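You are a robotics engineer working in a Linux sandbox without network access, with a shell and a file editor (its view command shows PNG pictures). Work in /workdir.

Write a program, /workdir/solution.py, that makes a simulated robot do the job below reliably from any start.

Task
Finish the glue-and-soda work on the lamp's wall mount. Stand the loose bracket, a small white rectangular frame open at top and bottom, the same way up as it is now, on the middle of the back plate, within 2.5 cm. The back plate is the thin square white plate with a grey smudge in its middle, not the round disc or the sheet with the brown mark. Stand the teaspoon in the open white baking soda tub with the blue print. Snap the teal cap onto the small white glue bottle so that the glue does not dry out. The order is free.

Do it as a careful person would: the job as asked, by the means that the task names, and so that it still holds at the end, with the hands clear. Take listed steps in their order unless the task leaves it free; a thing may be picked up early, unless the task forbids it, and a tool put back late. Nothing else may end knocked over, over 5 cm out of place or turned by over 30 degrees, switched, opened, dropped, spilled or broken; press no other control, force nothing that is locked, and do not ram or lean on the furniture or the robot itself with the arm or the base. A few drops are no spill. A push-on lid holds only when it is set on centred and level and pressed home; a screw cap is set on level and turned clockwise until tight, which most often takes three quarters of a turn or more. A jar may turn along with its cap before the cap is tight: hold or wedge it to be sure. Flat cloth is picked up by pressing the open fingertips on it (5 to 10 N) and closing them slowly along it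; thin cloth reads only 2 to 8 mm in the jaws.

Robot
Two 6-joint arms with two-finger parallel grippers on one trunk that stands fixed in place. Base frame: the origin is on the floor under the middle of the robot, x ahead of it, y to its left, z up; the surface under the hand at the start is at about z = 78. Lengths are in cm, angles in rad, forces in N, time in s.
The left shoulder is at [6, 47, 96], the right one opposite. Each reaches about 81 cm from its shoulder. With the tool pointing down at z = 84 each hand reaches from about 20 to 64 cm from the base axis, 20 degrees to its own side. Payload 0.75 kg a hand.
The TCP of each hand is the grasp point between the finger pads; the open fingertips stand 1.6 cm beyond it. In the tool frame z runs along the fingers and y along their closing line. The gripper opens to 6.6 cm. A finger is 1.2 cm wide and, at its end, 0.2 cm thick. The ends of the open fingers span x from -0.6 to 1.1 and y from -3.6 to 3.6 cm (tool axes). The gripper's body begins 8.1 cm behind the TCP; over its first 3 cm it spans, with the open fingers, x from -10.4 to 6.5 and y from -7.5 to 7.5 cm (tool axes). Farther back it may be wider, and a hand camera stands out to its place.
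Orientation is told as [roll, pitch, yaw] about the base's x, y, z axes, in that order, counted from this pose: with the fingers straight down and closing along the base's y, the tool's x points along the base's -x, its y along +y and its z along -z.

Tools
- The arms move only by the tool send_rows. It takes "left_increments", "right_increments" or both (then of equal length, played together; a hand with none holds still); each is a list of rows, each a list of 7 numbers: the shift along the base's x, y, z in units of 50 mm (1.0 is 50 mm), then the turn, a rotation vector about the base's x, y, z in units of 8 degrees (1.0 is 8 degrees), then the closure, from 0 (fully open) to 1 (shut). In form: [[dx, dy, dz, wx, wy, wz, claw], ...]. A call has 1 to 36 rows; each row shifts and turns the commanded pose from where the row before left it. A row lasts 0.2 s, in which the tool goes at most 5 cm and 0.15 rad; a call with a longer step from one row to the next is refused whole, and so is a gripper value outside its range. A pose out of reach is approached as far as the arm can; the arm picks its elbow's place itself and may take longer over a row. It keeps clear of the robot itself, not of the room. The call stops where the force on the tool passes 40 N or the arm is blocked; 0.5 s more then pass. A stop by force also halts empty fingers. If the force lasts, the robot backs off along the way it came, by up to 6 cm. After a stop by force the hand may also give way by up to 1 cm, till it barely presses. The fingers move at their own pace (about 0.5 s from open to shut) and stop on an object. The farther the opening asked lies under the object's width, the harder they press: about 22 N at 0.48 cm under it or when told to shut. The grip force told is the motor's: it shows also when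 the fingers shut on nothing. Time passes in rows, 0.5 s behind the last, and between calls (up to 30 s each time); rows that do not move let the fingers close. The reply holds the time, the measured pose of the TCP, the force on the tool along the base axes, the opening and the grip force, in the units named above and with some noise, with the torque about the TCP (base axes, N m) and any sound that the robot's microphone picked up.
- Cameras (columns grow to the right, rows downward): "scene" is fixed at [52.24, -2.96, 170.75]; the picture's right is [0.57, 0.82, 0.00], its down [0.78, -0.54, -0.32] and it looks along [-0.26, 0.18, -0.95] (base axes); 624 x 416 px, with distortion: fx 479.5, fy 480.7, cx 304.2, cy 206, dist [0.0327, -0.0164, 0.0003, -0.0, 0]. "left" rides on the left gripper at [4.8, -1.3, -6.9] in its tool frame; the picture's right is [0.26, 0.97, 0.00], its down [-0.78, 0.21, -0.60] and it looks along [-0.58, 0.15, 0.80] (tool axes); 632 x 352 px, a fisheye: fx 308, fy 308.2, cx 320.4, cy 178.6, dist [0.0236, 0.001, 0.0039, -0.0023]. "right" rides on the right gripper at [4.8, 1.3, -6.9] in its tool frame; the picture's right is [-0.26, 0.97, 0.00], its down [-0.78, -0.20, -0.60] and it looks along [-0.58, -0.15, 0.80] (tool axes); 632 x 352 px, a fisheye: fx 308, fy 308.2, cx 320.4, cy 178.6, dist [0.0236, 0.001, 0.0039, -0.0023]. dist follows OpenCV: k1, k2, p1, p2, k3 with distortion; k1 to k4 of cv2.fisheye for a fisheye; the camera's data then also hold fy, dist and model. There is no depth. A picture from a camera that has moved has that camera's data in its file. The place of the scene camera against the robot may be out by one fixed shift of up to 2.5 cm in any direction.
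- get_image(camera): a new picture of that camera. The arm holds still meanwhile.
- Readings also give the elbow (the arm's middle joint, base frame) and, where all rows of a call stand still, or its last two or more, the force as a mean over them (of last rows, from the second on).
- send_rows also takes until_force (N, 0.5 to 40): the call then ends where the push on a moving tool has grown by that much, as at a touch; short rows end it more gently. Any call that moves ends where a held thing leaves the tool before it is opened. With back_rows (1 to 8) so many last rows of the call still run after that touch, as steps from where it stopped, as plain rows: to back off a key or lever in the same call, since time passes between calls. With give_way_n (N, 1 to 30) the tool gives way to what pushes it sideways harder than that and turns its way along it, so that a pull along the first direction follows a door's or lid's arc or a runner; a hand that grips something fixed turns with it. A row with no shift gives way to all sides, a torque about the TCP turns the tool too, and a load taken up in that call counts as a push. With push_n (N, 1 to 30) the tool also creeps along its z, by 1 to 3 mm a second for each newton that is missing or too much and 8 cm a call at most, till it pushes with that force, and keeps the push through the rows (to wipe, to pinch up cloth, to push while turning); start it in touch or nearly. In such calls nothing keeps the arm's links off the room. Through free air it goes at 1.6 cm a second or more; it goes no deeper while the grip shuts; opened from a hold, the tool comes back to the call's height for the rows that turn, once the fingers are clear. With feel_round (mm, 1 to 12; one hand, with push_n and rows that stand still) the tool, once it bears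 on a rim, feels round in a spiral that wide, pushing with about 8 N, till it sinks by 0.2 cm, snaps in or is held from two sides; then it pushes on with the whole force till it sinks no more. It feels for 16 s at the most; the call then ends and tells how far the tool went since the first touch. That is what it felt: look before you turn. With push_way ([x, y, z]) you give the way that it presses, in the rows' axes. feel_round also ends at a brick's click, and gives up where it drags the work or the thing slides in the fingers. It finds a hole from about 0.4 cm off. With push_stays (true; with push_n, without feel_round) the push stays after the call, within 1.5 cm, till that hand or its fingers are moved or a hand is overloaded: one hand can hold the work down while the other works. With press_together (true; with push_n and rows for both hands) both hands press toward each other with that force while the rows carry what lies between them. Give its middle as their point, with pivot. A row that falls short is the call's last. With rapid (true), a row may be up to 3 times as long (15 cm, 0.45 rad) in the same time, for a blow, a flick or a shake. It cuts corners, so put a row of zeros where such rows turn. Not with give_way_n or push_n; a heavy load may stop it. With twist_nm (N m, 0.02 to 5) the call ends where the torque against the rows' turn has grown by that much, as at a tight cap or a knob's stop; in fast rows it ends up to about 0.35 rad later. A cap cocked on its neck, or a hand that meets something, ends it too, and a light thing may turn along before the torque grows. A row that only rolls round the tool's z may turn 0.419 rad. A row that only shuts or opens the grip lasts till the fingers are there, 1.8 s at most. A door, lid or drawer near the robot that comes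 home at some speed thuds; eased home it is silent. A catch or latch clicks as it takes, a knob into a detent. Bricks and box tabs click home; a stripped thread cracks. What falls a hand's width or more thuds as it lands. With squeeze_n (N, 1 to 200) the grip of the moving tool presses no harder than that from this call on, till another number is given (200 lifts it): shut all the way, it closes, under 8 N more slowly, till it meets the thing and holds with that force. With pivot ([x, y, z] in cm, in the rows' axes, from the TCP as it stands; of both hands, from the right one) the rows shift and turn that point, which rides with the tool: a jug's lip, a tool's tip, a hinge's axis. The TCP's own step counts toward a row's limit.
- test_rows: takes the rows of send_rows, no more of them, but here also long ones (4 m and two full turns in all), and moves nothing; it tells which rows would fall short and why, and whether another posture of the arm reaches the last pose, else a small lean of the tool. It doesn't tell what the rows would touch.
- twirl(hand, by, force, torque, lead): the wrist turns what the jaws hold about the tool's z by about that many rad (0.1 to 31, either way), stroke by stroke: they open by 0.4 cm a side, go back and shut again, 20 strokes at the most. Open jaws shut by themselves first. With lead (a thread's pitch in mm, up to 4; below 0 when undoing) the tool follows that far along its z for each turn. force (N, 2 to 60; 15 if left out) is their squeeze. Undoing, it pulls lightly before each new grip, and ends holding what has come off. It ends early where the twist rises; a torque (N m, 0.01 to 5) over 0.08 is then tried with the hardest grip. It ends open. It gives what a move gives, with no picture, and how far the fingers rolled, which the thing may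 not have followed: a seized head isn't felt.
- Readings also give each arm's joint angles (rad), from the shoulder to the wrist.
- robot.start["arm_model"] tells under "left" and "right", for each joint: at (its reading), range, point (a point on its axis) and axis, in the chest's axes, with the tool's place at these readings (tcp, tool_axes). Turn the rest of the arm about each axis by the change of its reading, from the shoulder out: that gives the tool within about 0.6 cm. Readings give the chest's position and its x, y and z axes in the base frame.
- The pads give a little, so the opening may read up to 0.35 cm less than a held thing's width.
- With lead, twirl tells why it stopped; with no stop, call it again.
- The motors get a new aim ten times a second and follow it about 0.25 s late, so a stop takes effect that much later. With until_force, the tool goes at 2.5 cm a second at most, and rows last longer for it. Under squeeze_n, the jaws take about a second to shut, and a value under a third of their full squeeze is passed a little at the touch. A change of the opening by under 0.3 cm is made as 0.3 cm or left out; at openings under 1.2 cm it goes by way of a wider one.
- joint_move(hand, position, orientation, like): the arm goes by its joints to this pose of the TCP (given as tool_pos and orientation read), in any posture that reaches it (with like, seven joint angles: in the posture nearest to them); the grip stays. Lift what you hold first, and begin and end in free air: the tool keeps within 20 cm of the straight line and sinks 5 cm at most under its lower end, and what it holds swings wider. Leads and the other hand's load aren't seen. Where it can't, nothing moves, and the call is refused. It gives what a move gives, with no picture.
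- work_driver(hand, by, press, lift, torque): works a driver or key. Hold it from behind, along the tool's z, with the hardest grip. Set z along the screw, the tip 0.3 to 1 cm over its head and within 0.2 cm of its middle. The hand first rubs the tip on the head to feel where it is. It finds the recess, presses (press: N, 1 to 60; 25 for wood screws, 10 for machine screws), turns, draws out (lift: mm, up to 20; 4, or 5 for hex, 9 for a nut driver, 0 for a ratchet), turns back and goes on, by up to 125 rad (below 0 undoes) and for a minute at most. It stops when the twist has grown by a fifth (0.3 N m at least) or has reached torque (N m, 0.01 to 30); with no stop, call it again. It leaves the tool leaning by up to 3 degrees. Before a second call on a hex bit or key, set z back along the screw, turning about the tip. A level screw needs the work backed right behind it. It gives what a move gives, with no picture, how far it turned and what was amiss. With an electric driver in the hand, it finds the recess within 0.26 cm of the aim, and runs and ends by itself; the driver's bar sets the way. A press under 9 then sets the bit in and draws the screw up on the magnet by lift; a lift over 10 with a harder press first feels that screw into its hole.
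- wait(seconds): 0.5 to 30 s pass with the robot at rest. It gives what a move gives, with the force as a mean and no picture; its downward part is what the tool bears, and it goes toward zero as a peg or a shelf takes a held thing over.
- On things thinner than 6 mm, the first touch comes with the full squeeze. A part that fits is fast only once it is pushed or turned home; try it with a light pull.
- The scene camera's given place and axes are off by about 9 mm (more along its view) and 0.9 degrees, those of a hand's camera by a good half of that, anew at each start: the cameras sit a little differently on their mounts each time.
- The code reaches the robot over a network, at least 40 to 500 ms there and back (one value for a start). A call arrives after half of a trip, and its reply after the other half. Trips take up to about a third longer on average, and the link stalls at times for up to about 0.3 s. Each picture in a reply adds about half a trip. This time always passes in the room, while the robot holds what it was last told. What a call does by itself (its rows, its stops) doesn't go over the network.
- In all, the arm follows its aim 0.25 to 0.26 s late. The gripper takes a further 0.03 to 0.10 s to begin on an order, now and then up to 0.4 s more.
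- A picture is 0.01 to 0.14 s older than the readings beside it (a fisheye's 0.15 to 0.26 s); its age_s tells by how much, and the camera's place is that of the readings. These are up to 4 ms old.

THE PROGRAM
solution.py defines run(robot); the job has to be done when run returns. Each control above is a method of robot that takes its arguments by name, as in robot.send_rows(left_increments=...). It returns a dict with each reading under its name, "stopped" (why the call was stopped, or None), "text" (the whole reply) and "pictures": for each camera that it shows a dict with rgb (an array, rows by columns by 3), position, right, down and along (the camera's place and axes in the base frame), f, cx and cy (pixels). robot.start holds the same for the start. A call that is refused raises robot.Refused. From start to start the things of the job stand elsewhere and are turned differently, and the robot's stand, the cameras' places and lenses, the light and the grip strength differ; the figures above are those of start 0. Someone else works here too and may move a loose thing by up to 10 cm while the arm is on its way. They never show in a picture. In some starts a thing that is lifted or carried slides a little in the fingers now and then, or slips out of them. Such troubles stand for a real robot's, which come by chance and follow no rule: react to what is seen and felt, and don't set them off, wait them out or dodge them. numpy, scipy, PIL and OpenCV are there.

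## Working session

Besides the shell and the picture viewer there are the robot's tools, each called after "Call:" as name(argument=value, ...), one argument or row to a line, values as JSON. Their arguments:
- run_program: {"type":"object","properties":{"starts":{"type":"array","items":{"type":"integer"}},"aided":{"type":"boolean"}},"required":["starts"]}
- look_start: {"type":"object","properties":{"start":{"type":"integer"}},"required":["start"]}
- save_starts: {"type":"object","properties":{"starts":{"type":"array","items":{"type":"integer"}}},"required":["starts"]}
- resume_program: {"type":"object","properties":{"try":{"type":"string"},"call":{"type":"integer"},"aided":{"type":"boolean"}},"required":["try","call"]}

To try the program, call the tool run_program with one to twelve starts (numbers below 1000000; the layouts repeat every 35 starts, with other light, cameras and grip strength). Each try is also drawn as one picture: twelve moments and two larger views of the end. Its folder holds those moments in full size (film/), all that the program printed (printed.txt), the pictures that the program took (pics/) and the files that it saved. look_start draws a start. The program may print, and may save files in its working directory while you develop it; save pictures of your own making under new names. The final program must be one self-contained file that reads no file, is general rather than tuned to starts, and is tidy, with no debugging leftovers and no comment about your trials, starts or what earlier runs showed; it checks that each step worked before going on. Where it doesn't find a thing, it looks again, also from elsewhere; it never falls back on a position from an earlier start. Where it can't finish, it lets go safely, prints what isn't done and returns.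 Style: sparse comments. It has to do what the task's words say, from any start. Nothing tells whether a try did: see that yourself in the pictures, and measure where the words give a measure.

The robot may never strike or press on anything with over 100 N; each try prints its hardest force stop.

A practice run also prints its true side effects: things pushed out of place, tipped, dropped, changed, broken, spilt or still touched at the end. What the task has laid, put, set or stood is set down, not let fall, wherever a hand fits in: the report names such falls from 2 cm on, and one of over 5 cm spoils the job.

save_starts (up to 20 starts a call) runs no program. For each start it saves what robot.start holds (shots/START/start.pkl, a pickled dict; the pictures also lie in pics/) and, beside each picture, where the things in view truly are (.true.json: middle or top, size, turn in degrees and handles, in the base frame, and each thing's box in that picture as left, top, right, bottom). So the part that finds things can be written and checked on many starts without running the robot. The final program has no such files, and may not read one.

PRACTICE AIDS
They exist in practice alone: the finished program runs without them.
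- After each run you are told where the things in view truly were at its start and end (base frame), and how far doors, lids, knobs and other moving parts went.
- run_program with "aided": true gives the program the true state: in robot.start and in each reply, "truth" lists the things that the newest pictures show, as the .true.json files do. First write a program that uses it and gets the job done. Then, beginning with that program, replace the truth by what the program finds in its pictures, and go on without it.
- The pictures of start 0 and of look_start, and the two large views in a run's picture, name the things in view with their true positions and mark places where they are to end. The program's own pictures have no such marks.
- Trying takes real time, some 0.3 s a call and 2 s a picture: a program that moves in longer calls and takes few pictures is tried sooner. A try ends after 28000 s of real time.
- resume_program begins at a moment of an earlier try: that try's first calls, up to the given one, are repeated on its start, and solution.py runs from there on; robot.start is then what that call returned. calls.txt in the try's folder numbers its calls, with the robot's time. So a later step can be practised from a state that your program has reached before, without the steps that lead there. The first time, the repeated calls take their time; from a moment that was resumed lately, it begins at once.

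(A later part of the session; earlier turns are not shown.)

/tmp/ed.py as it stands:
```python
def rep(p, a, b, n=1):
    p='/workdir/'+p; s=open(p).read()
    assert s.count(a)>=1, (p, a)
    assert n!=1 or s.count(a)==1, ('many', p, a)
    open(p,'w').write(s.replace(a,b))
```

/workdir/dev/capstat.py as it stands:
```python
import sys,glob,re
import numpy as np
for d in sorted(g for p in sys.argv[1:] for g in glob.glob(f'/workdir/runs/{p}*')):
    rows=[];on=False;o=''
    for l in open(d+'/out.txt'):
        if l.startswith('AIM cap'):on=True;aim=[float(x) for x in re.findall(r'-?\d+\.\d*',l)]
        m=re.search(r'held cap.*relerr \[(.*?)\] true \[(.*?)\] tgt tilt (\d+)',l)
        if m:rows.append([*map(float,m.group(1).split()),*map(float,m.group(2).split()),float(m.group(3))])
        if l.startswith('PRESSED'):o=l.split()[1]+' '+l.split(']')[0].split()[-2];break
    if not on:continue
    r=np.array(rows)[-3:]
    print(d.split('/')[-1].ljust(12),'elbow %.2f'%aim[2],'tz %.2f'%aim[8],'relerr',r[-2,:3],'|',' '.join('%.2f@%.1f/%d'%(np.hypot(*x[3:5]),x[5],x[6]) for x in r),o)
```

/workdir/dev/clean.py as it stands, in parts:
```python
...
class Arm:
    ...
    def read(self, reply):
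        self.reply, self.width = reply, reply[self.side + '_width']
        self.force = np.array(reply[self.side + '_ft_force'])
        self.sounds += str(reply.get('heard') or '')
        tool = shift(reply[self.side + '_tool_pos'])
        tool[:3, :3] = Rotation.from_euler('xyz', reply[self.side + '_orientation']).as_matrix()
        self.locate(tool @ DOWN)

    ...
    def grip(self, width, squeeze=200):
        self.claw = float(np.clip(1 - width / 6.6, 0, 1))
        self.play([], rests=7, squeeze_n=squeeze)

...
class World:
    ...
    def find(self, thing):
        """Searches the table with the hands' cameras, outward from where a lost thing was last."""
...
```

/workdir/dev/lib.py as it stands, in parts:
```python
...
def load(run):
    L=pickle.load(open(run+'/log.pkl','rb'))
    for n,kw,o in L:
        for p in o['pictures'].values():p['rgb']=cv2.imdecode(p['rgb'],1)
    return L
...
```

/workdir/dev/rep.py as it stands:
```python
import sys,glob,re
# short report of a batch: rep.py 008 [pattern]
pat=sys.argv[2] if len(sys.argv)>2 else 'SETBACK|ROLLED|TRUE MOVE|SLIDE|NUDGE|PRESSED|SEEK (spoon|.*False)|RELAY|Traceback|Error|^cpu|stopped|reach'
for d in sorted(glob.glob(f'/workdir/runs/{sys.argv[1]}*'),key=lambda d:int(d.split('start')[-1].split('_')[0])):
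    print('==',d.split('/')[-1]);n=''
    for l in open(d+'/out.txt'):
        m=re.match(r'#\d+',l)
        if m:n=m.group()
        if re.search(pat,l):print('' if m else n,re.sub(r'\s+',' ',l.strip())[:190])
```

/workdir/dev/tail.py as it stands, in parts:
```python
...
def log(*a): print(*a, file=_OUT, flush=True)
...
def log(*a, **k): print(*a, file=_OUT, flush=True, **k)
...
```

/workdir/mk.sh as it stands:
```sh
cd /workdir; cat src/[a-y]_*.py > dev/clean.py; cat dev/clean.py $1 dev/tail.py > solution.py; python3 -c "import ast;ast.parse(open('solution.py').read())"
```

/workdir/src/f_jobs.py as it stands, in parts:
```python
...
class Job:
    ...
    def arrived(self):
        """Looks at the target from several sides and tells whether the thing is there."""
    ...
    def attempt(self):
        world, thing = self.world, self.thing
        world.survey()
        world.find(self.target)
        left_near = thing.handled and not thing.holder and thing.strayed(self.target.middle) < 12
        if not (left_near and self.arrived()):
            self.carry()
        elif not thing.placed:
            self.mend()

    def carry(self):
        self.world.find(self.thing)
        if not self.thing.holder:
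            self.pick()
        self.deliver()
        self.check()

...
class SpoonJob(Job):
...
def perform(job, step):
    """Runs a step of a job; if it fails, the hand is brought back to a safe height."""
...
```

```bash
cd /workdir && python3 dev/rep.py 022 'SETBACK|ROLLED|TRUE MOVE|SLIDE|NUDGE|RELAY|Traceback|Error|SEEK.*False|PRESSED False' | cut -c1-150; python3 dev/capstat.py 022 | cut -c1-130; echo; grep -B22 -A3 SETBACK runs/022_start197/out.txt | sed 's/  */ /g' | cut -c1-170
```

```text
== 022_start176
== 022_start179
#20 TRUE MOVE bracket ([31.3, 10.2, 80.0], 0) -> [29.7, 19.7, 80.0] 0 hand [32.91 9.82 86.92]
#20 SETBACK #20 the bracket is not where it was expected
#138 SETBACK #139 the spoon slipped out of the fingers
#143 TRUE MOVE spoon ([45.7, -20.8, 78.7], 0) -> [45.5, -20.8, 78.7] 13 hand
#164 SETBACK #165 the spoon slipped out of the fingers
== 022_start181
== 022_start184
== 022_start186
#141 SEEK spoon False 1 -0.04 [ 37.98 -26.67 81.96] [38.1, -27.2, 82.0]
#141 ROLLED 0.19
== 022_start189
== 022_start193
#162 NUDGE bottle
== 022_start194
== 022_start195
== 022_start196
#20 TRUE MOVE bracket ([34.4, 22.1, 80.0], 0) -> [36.9, 14.7, 80.0] 0 hand [36.66 22.05 85.67]
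#20 SETBACK #20 the bracket is not where it was expected
== 022_start197
#58 SETBACK #58 the bottle is not where it was expected
#61 NUDGE bottle
== 022_start198
022_start176 elbow 1.92 tz -0.98 relerr [-0.09 -0.06 -0.04] | 0.22@5.4/0 0.10@4.5/0 0.00@4.4/0 True 20
022_start179 elbow 1.12 tz -0.98 relerr [-0.09  0.13 -0.02] | 0.32@5.4/0 0.14@4.4/0 0.10@4.4/0 True 14
022_start181 elbow 1.04 tz -0.89 relerr [-0.   -0.01 -0.14] | 0.00@5.7/0 0.10@4.6/0 0.10@4.5/0 True 12
022_start184 elbow 1.32 tz -1.00 relerr [0.01 0.02 0.  ] | 0.14@5.3/0 0.10@4.4/0 0.10@4.3/0 True 18
022_start186 elbow 1.18 tz -0.98 relerr [ 0.01 -0.02 -0.05] | 0.20@5.5/0 0.14@4.6/0 0.14@4.6/0 True 13
022_start189 elbow 1.08 tz -0.97 relerr [ 0.06  0.07 -0.06] | 0.00@5.2/0 0.22@4.7/0 0.22@4.6/1 True 18
022_start193 elbow 1.87 tz -0.98 relerr [ 0.01 -0.05 -0.06] | 0.10@5.3/0 0.14@4.6/0 0.14@4.6/0 True 19
022_start194 elbow 1.10 tz -0.89 relerr [ 0.    0.02 -0.17] | 0.22@5.2/0 0.10@4.7/0 0.10@4.7/0 True 12
022_start195 elbow 1.11 tz -1.00 relerr [-0.04  0.01 -0.09] | 0.22@5.6/0 0.10@4.5/0 0.14@4.4/0 True 13
022_start196 elbow 1.11 tz -0.89 relerr [-0.04  0.04 -0.18] | 0.20@5.2/0 0.00@4.6/0 0.00@4.6/0 True 16
022_start197 elbow 1.96 tz -0.98 relerr [-0.02  0.01 -0.03] | 0.10@5.1/0 0.10@4.5/0 0.10@4.4/0 True 20
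022_start198 elbow 1.41 tz -1.00 relerr [-0.06 -0.05 -0.01] | 0.22@5.3/0 0.10@4.5/0 0.10@4.5/0 True 20

AIM bracket [-0.46 0.64 1.64 0.01 0.88 0.05] tool z [-0.02 0.01 -1. ] x [-0.87 0.49 0.02]
#39 l n=1 [42.27 29.26 80.92] w 3.92 F [-12.6 7.3 6.8] err [0.01 0.1 0.11] 0.3
#40 l n=0 [42.37 29.24 80.83] w 5.83 F [-9.4 5.1 3.9] 
#41 l n=8 [42.37 28.99 87.64] w 5.83 F [ 1.4 0.3 -9.6] err [-0.05 -0.19 -0.23] 0.2
#42 l n=5 [36.32 28.95 98.67] w 5.83 F [15. -7.5 0.4] err [ 0.23 -0.33 0.51] 0.8
#43 l n=0 [36.24 28.97 98.67] w 6.61 F [12.8 -8.4 0.5] 
#44 LOOK left +pla 0.83/0.9/1 +bra 0.40/1.0/0
#45 l n=10 [39.14 34.63 97.89] w 6.61 F [-6.2 0.7 0.5] err [ 0.16 0.15 -0.26] 1.0
#46 LOOK left +pla 0.82/0.9/0 +tub 0.46/1.0/0 +bra 0.41/1.0/0
SEEK bracket True 2 0.32 [42.15 29.29 80.19] [41.9, 29.2, 80.2]
#47 l n=11 [ 30.13 52.11 105.77] w 6.61 F [13.3 0.9 4. ] err [0.1 0.09 0.76] 1.3
#48 LOOK scene +pla 0.83/0.9/0 +tub 0.68/1.0/0 +bra 0.34/1.0/0 +spo 0.57/1.0/0 +bot 0.43/1.0/0 +cap 0.65/1.0/0
PLAN cap right hold 0 [ 1.09 1.03 0.94 -0.01 0.91 0.05] tool z [ 0.13 0.22 -0.97] x [-0.48 -0.84 -0.26]
#49 r n=0 [ 29.74 -52.18 105.51] w 0.0 F [ 0.7 -1.9 1.5] 
#51 r n=0 [ 29.75 -52.17 105.55] w 6.61 F [-2.1 0.8 -2.9] 
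#53 r n=8 [ 16.6 -35.14 102.66] w 6.61 F [7.8 7.6 5.6] err [ 0.24 -0. 0.07] 0.5
#54 LOOK right +spo 0.28/0.4/4 -bot -0.08/1.0/5 -cap -0.00/0.3/34
#55 r n=20 [36.55 -6.85 95.31] w 6.61 F [-12.6 -12.7 -1.4] err [-0.15 0.11 -1.21] 2.0
#56 LOOK right +tub 0.52/0.5/3 +bra 0.50/0.5/3 +cap 0.73/1.0/2
#57 r n=13 [ 21.74 -39.35 104.39] w 6.61 F [9.3 7.3 4.1] err [ 0.11 -0.1 1.05] 1.4
#58 LOOK right +spo 0.55/0.5/3 -bot 0.11/1.0/0 +cap 0.79/1.0/0

SETBACK #58 the bottle is not where it was expected
#59 r n=15 [ 29.79 -51.78 104.62] w 6.61 F [-10.6 2.4 -6.2] err [-0.1 0.19 -0.36] 1.4
#60 LOOK scene +pla 0.83/1.0/0 +tub 0.68/1.0/0 +bra 0.34/1.0/0 +spo 0.57/1.0/0 +cap 0.66/1.0/0
HUNT bottle [ 26.62 -14.54 78. ] [27.5, -18.6, 82.3]
```

```bash
cd /workdir && cat dev/pv.py; sed -n '/PLAN spoon/,$p' runs/022_start179/out.txt | grep -E 'PLAN|held|SETBACK|HUNT|TRUE|w 0\.|AIM' | sed 's/  */ /g' | cut -c1-175 | head -36
```

```text
import sys
sys.path.insert(0,'/workdir/dev')
from lib import *
# usage: pv.py run out cols scale n1 n2 ... ; draws fitted outlines (green found / red not)
RUNS={}
run0=sys.argv[1];out=sys.argv[2];cols=int(sys.argv[3]);sc=float(sys.argv[4]);ns=[a for a in sys.argv[5:]]
ims=[]
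for a in ns:
    run=run0
    if '/' in a:run=run0+a.split('/')[0];a=a.split('/')[1]
    if run not in RUNS:RUNS={run:(pickle.load(open(run+'/log.pkl','rb')),dict(pickle.load(open(run+'/fits.pkl','rb'))))}
    L,F=RUNS[run]
    n=int(a.split(':')[0]);name=a.split(':')[1] if ':' in a else None
    while not L[n][2]['pictures']:n+=1
    p=dict(list(L[n][2]['pictures'].values())[0]);p['rgb']=cv2.imdecode(p['rgb'],1);v=View(p)
    im=p['rgb'].copy()
    if name:
        t=[t for t in F[n] if t[0]==name][0];e=SHAPES[name].outline(inv(t[2])[:3,3]);uv=v.project(apply(t[2],e[:,:3]))
        ex=[]
        if t[3]:e2=SHAPES[name].outline(inv(t[3][0])[:3,3]);ex=[v.project(apply(t[3][0],e2[::2,:3]))]
        im=crop(im,uv,int(sc),ex);ims.append(label(im,f'{n} {name} {t[3][1] if t[3] else 0:.2f}'));continue
    for nm,ok,pose,f in F.get(n,[]):
        e=SHAPES[nm].outline(inv(pose)[:3,3]);P=apply(pose,e[::2,:3])
        if len(P) and P[:,2].min()>0:
            for u in v.project(P):
                if 0<=u[0]<im.shape[1]-1 and 0<=u[1]<im.shape[0]-1: im[int(u[1]+.5),int(u[0]+.5)]=(0,255,0) if ok else (255,0,0)
    ims.append(label(im,str(n)))
mont(ims,cols,out,sc if sc<10 else 1)
PLAN spoon right hold 1 [ 0.83 0.87 1.38 -0.61 1.04 -1.1 ] tool z [ 0.33 -0.38 -0.87] x [ 0.56 -0.66 0.5 ]
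#115 r n=0 [ 30.18 -51.52 105.94] w 0.0 F [3.3 0.1 0.6] 
#138 r n=0 [ 44.37 -20.05 79.57] w 0.57 F [-3.9 0.5 9.5] 
SETBACK #139 the spoon slipped out of the fingers
 TRUE MOVE spoon ([45.7, -20.8, 78.7], 0) -> [45.5, -20.8, 78.7] 13 hand
HUNT spoon [ 45.12 -20.81 78. ] [45.5, -20.8, 78.7]
HUNT spoon [ 44.92 -20.86 78. ] [45.5, -20.8, 78.7]
PLAN spoon right hold 1 [ 0.83 0.87 1.4 -0.63 1.02 -1.12] tool z [ 0.34 -0.36 -0.87] x [ 0.6 -0.63 0.5 ]
#162 r n=0 [ 44.43 -19.78 79.54] w 0.53 F [-4.6 -4.6 7.4] 
#163 r n=5 [ 44.37 -19.9 82.03] w 0.53 F [-2.1 -3.1 -7.8] err [-0.08 -0.14 -0.51] 0.9
 held spoon est [ 45.11 -20.75 81.19] tilt 0.5 true [45.5, -20.9, 81.2] 14 | relerr [0.07 0.32 0.04] true [ 0.6 -30.5 -0.3] tgt tilt 0
SETBACK #165 the spoon slipped out of the fingers
HUNT spoon [44.6 -9.8 78. ] [45.1, -9.8, 78.7]
HUNT spoon [44.53 -9.85 78. ] [45.1, -9.8, 78.7]
PLAN spoon right hold 1 [ 0.78 1.03 0.96 -0. 1.15 -1.43] tool z [ 0. 0. -1.] x [ 0.6 -0.8 0. ]
#188 r n=0 [44.17 -9.09 79.56] w 0.57 F [2.8 3.2 6.1] 
#189 r n=5 [44.17 -9.12 81.86] w 0.57 F [-2.1 -1.4 -7.9] err [-0.02 -0.04 -0.71] 0.8
 held spoon est [44.67 -9.82 81.03] tilt 0.7 true [45.1, -9.8, 81.1] 0 | relerr [ 0. 0.11 -0.01] true [ 0.2 -19.4 -0.4] tgt tilt 0
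#191 r n=17 [45.18 11.45 94.28] w 0.57 F [-4. -5.1 3.6] err [0.33 0.59 0.29] 2.3
#193 r n=3 [44.78 10.78 93.14] w 0.57 F [16.2 18.2 -5.9] err [ 0.05 -0.16 -0.8 ] 0.5
 held spoon est [44.85 11.11 92.04] tilt 61.6 true [45.4, 11.1, 92.3] 66 | relerr [-0.12 0.14 -0.21] true [ 0.5 1.5 10.8] tgt tilt 0
 held spoon est [44.95 11.05 92.17] tilt 66.9 true [45.4, 11.1, 92.3] 65 | relerr [-0.04 0.09 -0.08] true [ 0.5 1.5 10.8] tgt tilt 0
#196 r n=3 [44.59 10.9 93.09] w 0.57 F [-17. -18.8 0.7] err [-0.2 -0.12 0.2 ] 0.3
 held spoon est [44.57 11.15 92. ] tilt 61.7 true [45.0, 11.2, 92.1] 60 | relerr [-0.01 0.09 -0.05] true [ 0.1 1.6 10.6] tgt tilt 0
 held spoon est [44.62 11.18 92.02] tilt 61.4 true [45.0, 11.2, 92.1] 60 | relerr [ 0.03 0.13 -0.03] true [ 0.1 1.6 10.6] tgt tilt 0
#199 r n=3 [45.04 11.13 90.41] w 0.57 F [-3.3 -3.9 4.4] err [0.24 0.15 0.5 ] 0.8
 held spoon est [45.09 11.39 89.32] tilt 62.7 true [45.5, 11.5, 89.4] 62 | relerr [ 0. 0.04 -0.02] true [0.6 1.9 7.9] tgt tilt 0
 held spoon est [45.09 11.41 89.34] tilt 62.7 true [45.5, 11.5, 89.4] 62 | relerr [ 0. 0.05 -0.01] true [0.6 1.9 7.9] tgt tilt 0
#202 r n=3 [44.66 10.99 87.7 ] w 0.57 F [4.4 3.5 4.3] err [-0.15 0.01 -0.22] 0.2
 held spoon est [44.66 11.28 86.58] tilt 62.0 true [45.0, 11.3, 86.5] 61 | relerr [0.07 0.13 0.14] true [0.1 1.7 5. ] tgt tilt 0
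 held spoon est [44.68 11.28 86.6 ] tilt 61.9 true [45.0, 11.3, 86.5] 61 | relerr [0.08 0.13 0.16] true [0.1 1.7 5. ] tgt tilt 0
#205 r n=2 [44.89 10.86 86.56] w 0.57 F [-16.8 -16.7 5.8] err [ 0.06 -0.11 -0.16] 0.5
 held spoon est [44.85 11.15 85.43] tilt 61.7 true [45.2, 11.2, 85.4] 61 | relerr [0.06 0.09 0.09] true [0.3 1.6 3.9] tgt tilt 0
 held spoon est [44.85 11.15 85.43] tilt 61.8 true [45.3, 11.2, 85.4] 61 | relerr [-0.05 0.09 0.09] true [0.4 1.6 3.9] tgt tilt 0
AIM spoon [ 0.84 1.15 0.83 1.15 0.58 -1.39] tool z [ 0.08 0.84 -0.54] x [-0.11 -0.53 -0.84]
#208 r n=2 [44.82 11.19 86.06] w 0.57 F [ -7.9 -10. 4.2] err [-0.01 0.22 0.13] 0.3
```

```bash
cd /workdir && python3 dev/pv.py runs/022_start /tmp/v.png 3 0.68 197/48 197/54 197/58 197/60 197/61 197/63 && sed -n '/^#60/,/^#68/p' runs/022_start197/out.txt | sed 's/  */ /g' | cut -c1-150; grep -E 'HUNT|^#[1-4] ' runs/022_start197/out.txt | head -9 | cut -c1-150; cat dev/slips.py; python3 - <<'EOF'
import pickle
L=pickle.load(open('/workdir/runs/022_start179/log.pkl','rb'))
for n in (138,139,162,163,165):
    o=L[n][2];print(n,o['time'],o['right_width'],o['right_grasp_force'],o['right_tool_pos'],o['stopped'],o.get('heard'),len(L[n][1]['right_increments']))
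EOF
```

```text
#60 LOOK scene +pla 0.83/1.0/0 +tub 0.68/1.0/0 +bra 0.34/1.0/0 +spo 0.57/1.0/0 +cap 0.66/1.0/0
HUNT bottle [ 26.62 -14.54 78. ] [27.5, -18.6, 82.3]
PLAN cap right hold 0 [ 1.09 1.02 0.96 -0.01 0.9 0.05] tool z [ 0.13 0.22 -0.97] x [-0.48 -0.84 -0.26]
#61 r n=13 [ 25.03 -20.6 102.6 ] w 6.61 F [ -6.9 -10.9 -3.7] err [-0.03 -0.25 0.01] 0.4
 NUDGE bottle
#62 LOOK right +pla 0.73/0.7/2 +bra 0.48/1.0/1 +spo 0.63/1.0/1 +bot 0.40/1.0/23 +cap 0.82/1.0/0
#63 r n=6 [30.33 -4.41 97.75] w 6.61 F [ -8.2 -15.6 -2.5] err [-0.33 -0.24 -0.69] 0.5
#64 LOOK right +pla 0.77/0.7/0 +tub 0.67/1.0/1 +bra 0.49/1.0/1 +cap 0.84/1.0/0
#65 r n=0 [30.34 -4.24 97.89] w 3.2 F [ -8.2 -14.4 -3.4] 
#66 r n=4 [32.18 2.74 89.08] w 3.2 F [ -8.1 -18.2 0. ] err [ 0.17 -0.32 -0.24] 0.9
#67 LOOK right +pla 0.54/0.4/0 +tub 0.61/1.0/0 +bra 0.44/0.5/3 +cap 0.82/1.0/0
#68 r n=4 [32.44 3.94 85.35] w 3.2 F [-10. -18. 1.1] err [-0.09 -0.02 -0.14] 0.3
#1 l n=16 [ 29.86  51.88 105.77] w 6.61 F [12.7  1.2  7. ]   err [-0.14 -0.12  0.77] 1.2
#2 r n=12 [ 30.01 -52.22 105.31] w 6.61 F [13.3 -1.3  5.3]   err [ 0.01 -0.22  0.31] 0.8
#3 LOOK scene 
HUNT plate [43.79 30.12 78.  ] [41.9, 29.2, 78.1]
HUNT tub [59.41 -3.79 78.  ] [57.4, -4.8, 81.5]
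HUNT bracket [31.15 11.66 78.  ] [29.5, 11.0, 80.0]
HUNT spoon [ 38.71 -26.08  78.  ] [36.6, -26.7, 78.7]
HUNT bottle [ 23.95 -36.46  78.  ] [27.5, -18.6, 82.3]
HUNT cap [35.19  5.37 78.  ] None
import sys,glob,pickle,re
for d in sorted(glob.glob(f'/workdir/runs/{sys.argv[1]}*')):
    t=open(d+'/out.txt').read()
    ns=[int(m) for m in re.findall(r'SETBACK #(\d+) the \w+ slipped',t)]
    if not ns: continue
    L=pickle.load(open(d+'/log.pkl','rb'))
    for n in ns:
        name,kw,o=L[n]; side=[k for k in kw if 'incre' in k][0].split('_')[0]
        print(d[-10:],n,len(kw[side+'_increments']),'stopped',o['stopped'],'heard',o.get('heard'),'w',o[side+'_width'],'gf',o[side+'_grasp_force'],o[side+'_tool_pos'])
        k=n-1
        while k>n-4:
            if side+'_width' in L[k][2]: print('     before',k,L[k][2][side+'_width'],L[k][2][side+'_grasp_force'],L[k][2][side+'_tool_pos'],L[k][2][side+'_orientation'])
            k-=1
138 240.4 0.57 11.6 [45.01, -20.03, 79.6] None None 7
139 243.0 0.0 17.4 [44.85, -20.24, 82.04] stopped in row 6 (right hand): the held thing left the tool; the commanded pose is now the measured one None 6
162 292.4 0.53 11.0 [44.96, -19.8, 79.61] None None 7
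163 294.4 0.53 11.4 [44.87, -19.95, 82.11] None None 6
165 297.7 0.04 0.1 [46.36, -10.29, 87.53] stopped in row 8 (right hand): the held thing left the tool; the commanded pose is now the measured one None 23
```

View /tmp/v.png

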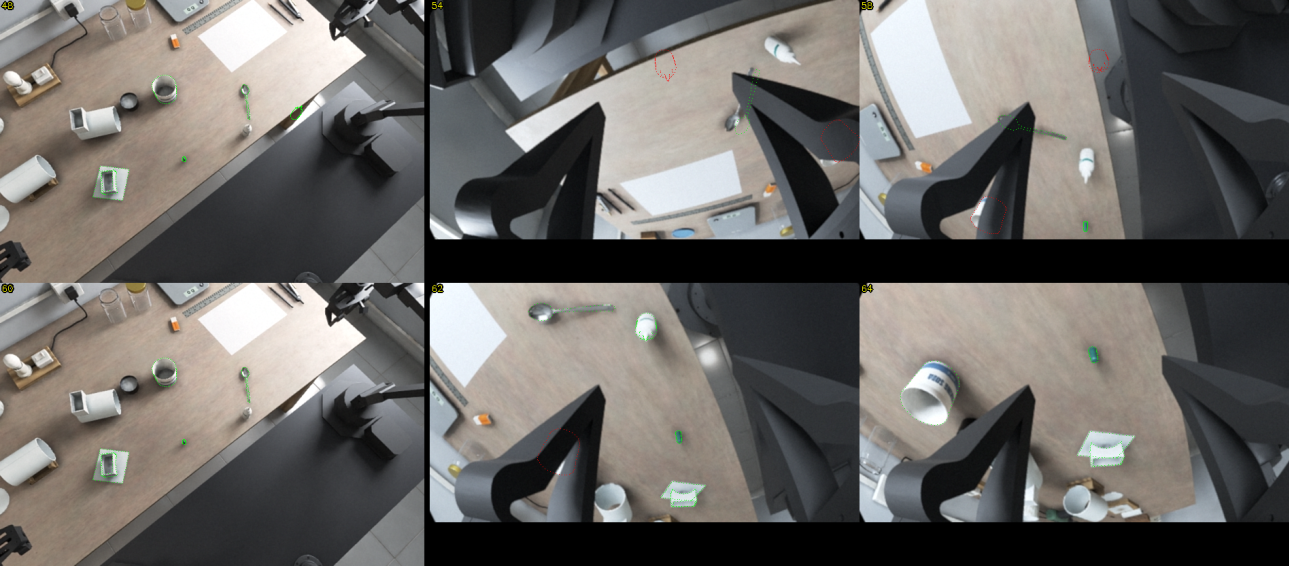

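```bash
cd /workdir && cat > dev/slips2.py <<'EOF'
import sys,glob,pickle,re,numpy as np
for pre in sys.argv[1:]:
  for d in sorted(glob.glob(f'/workdir/runs/{pre}*')):
    try:t=open(d+'/out.txt').read()
    except: continue
    ns=re.findall(r'SETBACK #(\d+) the (\w+) slipped',t)
    if not ns: continue
    L=pickle.load(open(d+'/log.pkl','rb'))
    for n,nm in ns:
        n=int(n);name,kw,o=L[n]; side=[k for k in kw if 'incre' in k][0].split('_')[0]
        k=n
        while 'squeeze_n' not in L[k][1]:k-=1
        g=L[k][2]
        print(d.split('/')[-1],n,nm,'calls since grip',n-k,'dt %.0f'%(o['time']-g['time']),'moved',(np.array(o[side+'_tool_pos'])-g[side+'_tool_pos']).round(0),'w',g[side+'_width'],'->',o[side+'_width'],'gf',g[side+'_grasp_force'],o[side+'_grasp_force'])
EOF
python3 dev/slips2.py 009 010 011 012 013 014 015 016 017 021 022; cat dev/x_drop2.py
```

```text
_ap0 = Job.approach
def _drop(j, heights):
    if j.thing.name == 'spoon' and not getattr(j, 'dropped', 0):
        j.dropped = 1
        G, c = j.goals(); c = j.in_hand(G, c)
        r = j.arm.route(j.above(j.hover, G[c.argmin()]), 0.05); j.arm.follow(r[:15])
        load, j.arm.load = j.arm.load, None
        j.arm.grip(j.hold.opening)
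        j.arm.load = load; j.arm.grip(0)
    return _ap0(j, heights)
Job.approach = _drop

_run0 = run
def run(robot):
    world = World(robot); job = SpoonJob(world)
    for _ in range(8):
        if not job.thing.placed: perform(job, job.attempt)
    perform(job, world.survey); print('placed', job.thing.placed)Traceback (most recent call last):
  File "/workdir/dev/slips2.py", line 12, in <module>
    while 'squeeze_n' not in L[k][1]:k-=1
                             ~^^^
IndexError: list index out of range
```

```bash
cd /workdir && sed -i "s/while 'squeeze_n' not in L\[k\]\[1\]:k-=1/while not (side+'_increments' in L[k][1] and not np.any(np.array(L[k][1][side+'_increments'])[:,:6]) and len(L[k][1][side+'_increments'])<8):k-=1/" dev/slips2.py && python3 dev/slips2.py 009 010 011 012 013 014 015 016 017 021 022
```

```text
009_start11 210 spoon calls since grip 8 dt 20 moved [ 8. 24. 14.] w 0.61 -> 0.14 gf 29.0 28.9
009_start4 129 spoon calls since grip 4 dt 10 moved [ 1. 24. 17.] w 0.63 -> 0.14 gf 32.6 32.6
009_start7 130 spoon calls since grip 1 dt 2 moved [-0. -0.  3.] w 0.71 -> 0.0 gf 25.8 20.6
009_start7 155 spoon calls since grip 4 dt 11 moved [15. 24. 16.] w 0.7 -> 0.11 gf 26.4 26.5
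009_start8 120 spoon calls since grip 1 dt 2 moved [-0. -0.  3.] w 0.65 -> 0.0 gf 32.6 25.4
009_start8 145 spoon calls since grip 4 dt 13 moved [28. 20. 15.] w 0.61 -> 0.14 gf 33.2 32.9
010_start11 137 spoon calls since grip 13 dt 19 moved [ 9. 23. 12.] w 0.72 -> 0.0 gf 22.6 0.0
011_start15 111 spoon calls since grip 1 dt 2 moved [-0. -0.  3.] w 0.67 -> 0.06 gf 14.4 0.0
011_start15 133 spoon calls since grip 1 dt 2 moved [-0. -0.  3.] w 0.64 -> 0.0 gf 17.1 18.3
011_start19 134 spoon calls since grip 5 dt 11 moved [1. 1. 6.] w 0.67 -> 0.0 gf 13.3 20.0
011_start19 157 spoon calls since grip 1 dt 2 moved [-0. -0.  3.] w 0.65 -> 0.0 gf 17.7 19.2
011_start19 182 spoon calls since grip 4 dt 11 moved [ 7.  7. 10.] w 0.62 -> 0.0 gf 23.1 19.0
011_start20 206 spoon calls since grip 4 dt 8 moved [2. 1. 6.] w 0.64 -> 0.0 gf 18.1 18.9
014_start24 133 spoon calls since grip 0 dt 0 moved [0. 0. 0.] w 0.0 -> 0.0 gf 25.3 25.3
014_start27 146 spoon calls since grip 1 dt 2 moved [-0. -0.  3.] w 0.61 -> 0.0 gf 29.3 25.7
015_start24 124 spoon calls since grip 1 dt 2 moved [-0. -0.  2.] w 0.32 -> 0.0 gf 33.3 29.4
015_start24 146 spoon calls since grip 1 dt 2 moved [-0. -0.  3.] w 0.5 -> 0.0 gf 33.3 33.0
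017_start7 137 spoon calls since grip 4 dt 9 moved [2. 2. 6.] w 0.55 -> 0.0 gf 13.2 19.8
017_start7 160 spoon calls since grip 1 dt 2 moved [-0. -0.  2.] w 0.7 -> 0.0 gf 20.6 0.0
017_start7 210 spoon calls since grip 1 dt 2 moved [-0. -0.  2.] w 0.73 -> 0.0 gf 10.2 1.6
017_start7 232 spoon calls since grip 1 dt 2 moved [-0. -0.  2.] w 0.46 -> 0.0 gf 13.0 20.7
017_start7 256 spoon calls since grip 3 dt 36 moved [ 2. -1.  5.] w 0.55 -> 0.0 gf 14.0 20.7
022_start179 139 spoon calls since grip 1 dt 3 moved [-0. -0.  2.] w 0.57 -> 0.0 gf 11.6 17.4
022_start179 165 spoon calls since grip 3 dt 5 moved [ 1. 10.  8.] w 0.53 -> 0.04 gf 11.0 0.1
```

```bash
cd /workdir && cp -r src src_bak_022 && python3 - <<'EOF'
import sys; sys.path.insert(0,'/tmp')
from ed import rep
rep('src/f_jobs.py', """        if not (left_near and self.arrived()):
            self.carry()
""", """        if not (left_near and self.arrived()):
            world.find(thing)
            self.carry()
""")
rep('src/f_jobs.py', """    def carry(self):
        self.world.find(self.thing)
""", """    def carry(self):
""")
EOF
cat > dev/x_drop3.py <<'EOF'

_cf0 = World.confirm
def _cf(w, thing, *arms, **k):
    _cf0(w, thing, *arms, **k)
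    arm = w.things['spoon'].holder
    if arm and thing.name == 'tub' and not getattr(w, 'dropped', 0):
        w.dropped = 1
        load, arm.load = arm.load, None
        arm.grip(1.5)
        arm.load = load; arm.grip(0)
World.confirm = _cf

def run(robot):
    world = World(robot); job = SpoonJob(world)
    for _ in range(4):
        if not job.thing.placed: perform(job, job.attempt)
    perform(job, world.survey); print('placed', job.thing.placed)
EOF
sh mk.sh dev/x_drop3.py
```

```text
(no output)
```

Call:
run_program(
  starts=[140,184],
  aided=true,
)

```text
start 140: the program ran to its end; ended at 114 s after 47 calls; force stops 0; side effects: none; picture: runs/023_start140/film.png
truly, at the start (base frame, cm): bracket box middle [33.5, 30.5, 80.0], turned -90.0 degrees; back plate middle [45.2, 28.6, 78.1], turned -15.0 degrees; teaspoon middle [34.2, -18.7, 78.7], turned 5.0 degrees; soda tub middle [48.6, 7.1, 81.5], turned 48.0 degrees; instant glue bottle middle [34.8, 4.8, 82.3], turned -157.0 degrees; glue cap middle [33.0, 10.0, 79.4], turned -90.0 degrees; pipe lamp body middle [60.8, 26.0, 83.6], turned -114.0 degrees; marked pipe middle [57.0, 53.0, 84.8], turned -90.0 degrees; pipe cradle middle [57.0, 53.0, 79.8], turned -90.0 degrees; small powder cup middle [62.3, 12.8, 79.6], turned -90.0 degrees
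truly, at the end (base frame, cm): bracket box middle [33.5, 30.5, 80.0], turned -90.0 degrees; back plate middle [45.2, 28.6, 78.1], turned -15.0 degrees; teaspoon middle [49.1, 10.0, 83.8], turned -101.0 degrees; soda tub middle [48.6, 7.2, 81.5], turned 48.0 degrees; instant glue bottle middle [34.8, 4.8, 82.3], turned -157.0 degrees; marked pipe middle [57.0, 53.0, 84.8], turned -90.0 degrees; pipe cradle middle [57.0, 53.0, 79.8], turned -90.0 degrees; drawing compass middle [58.1, -63.5, 78.6], turned 0.0 degrees; pencil middle [58.6, -58.5, 78.4], turned 4.0 degrees; top disc middle [55.0, 70.0, 78.1], turned -90.0 degrees; compass leg middle [59.6, -65.9, 78.6], turned to 12.0 degrees (shut 0.0, open 75.0); paper sheet middle [60.5, -40.0, 78.0], its own corners [[49.7, -25.3, 78.0], [50.2, -55.0, 78.0], [71.2, -54.7, 78.0], [70.7, -25.0, 78.0]], 100% lying open
truly, parts that move: compass leg turns from 0 (shut) to 75 (open) degrees: 12 at the start, 12 to 12 on the way, 12 at the end
stand the teaspoon in the soda tub: the spoon slipped out of the fingers
placed True

start 184: the program ran to its end; ended at 135 s after 60 calls; force stops 0; side effects: none; picture: runs/023_start184/film.png
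truly, at the start (base frame, cm): bracket box middle [32.8, 13.5, 80.0], turned -90.0 degrees; back plate middle [45.3, 28.7, 78.1], turned 120.0 degrees; teaspoon middle [36.0, -26.1, 78.7], turned 143.0 degrees; soda tub middle [53.9, -12.4, 81.5], turned 144.0 degrees; instant glue bottle middle [26.1, 4.9, 82.3], turned 11.0 degrees; glue cap middle [33.0, 5.0, 79.4], turned -90.0 degrees; pipe lamp body middle [60.8, 21.0, 83.6], turned -114.0 degrees; small powder cup middle [62.3, 7.8, 79.6], turned -90.0 degrees
truly, at the end (base frame, cm): bracket box middle [32.8, 13.5, 80.0], turned -90.0 degrees; back plate middle [45.3, 28.7, 78.1], turned 120.0 degrees; teaspoon middle [56.8, -13.4, 83.9], turned 152.0 degrees; soda tub middle [54.0, -12.5, 81.5], turned 144.0 degrees; instant glue bottle middle [26.1, 4.9, 82.3], turned 11.0 degrees; marked pipe middle [57.0, 48.0, 84.8], turned -90.0 degrees; pipe cradle middle [57.0, 48.0, 79.8], turned -90.0 degrees; pencil middle [58.7, -63.5, 78.4], turned 4.0 degrees; drawing compass middle [58.2, -68.5, 78.6], turned 0.0 degrees; paper sheet middle [60.5, -45.0, 78.0], its own corners [[49.7, -30.3, 78.0], [50.3, -60.0, 78.0], [71.3, -59.7, 78.0], [70.7, -30.0, 78.0]], 100% lying open; compass leg middle [59.6, -70.9, 78.6], turned to 12.0 degrees (shut 0.0, open 75.0)
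truly, parts that move: compass leg turns from 0 (shut) to 75 (open) degrees: 12 at the start, 12 to 12 on the way, 12 at the end; kitchen scale tare button slides from 0 (shut) to 2 (open) mm: -0 at the start, -0 to -0 on the way, -0 at the end
stand the teaspoon in the soda tub: the spoon is not where it was expected
stand the teaspoon in the soda tub: the spoon slipped out of the fingers
placed True
```

```bash
cd /workdir && sh mk.sh && tail -c 300 dev/clean.py && grep -c x_drop solution.py
```

```text
)
        for job in jobs[:-1]:
            if job.thing.placed:
                perform(job, job.check)
        if all(job.thing.placed for job in jobs):
            break
    perform(jobs[-1], world.survey)
    for job in jobs:
        print('done:' if job.thing.placed else 'NOT DONE:', job.task)
0
```

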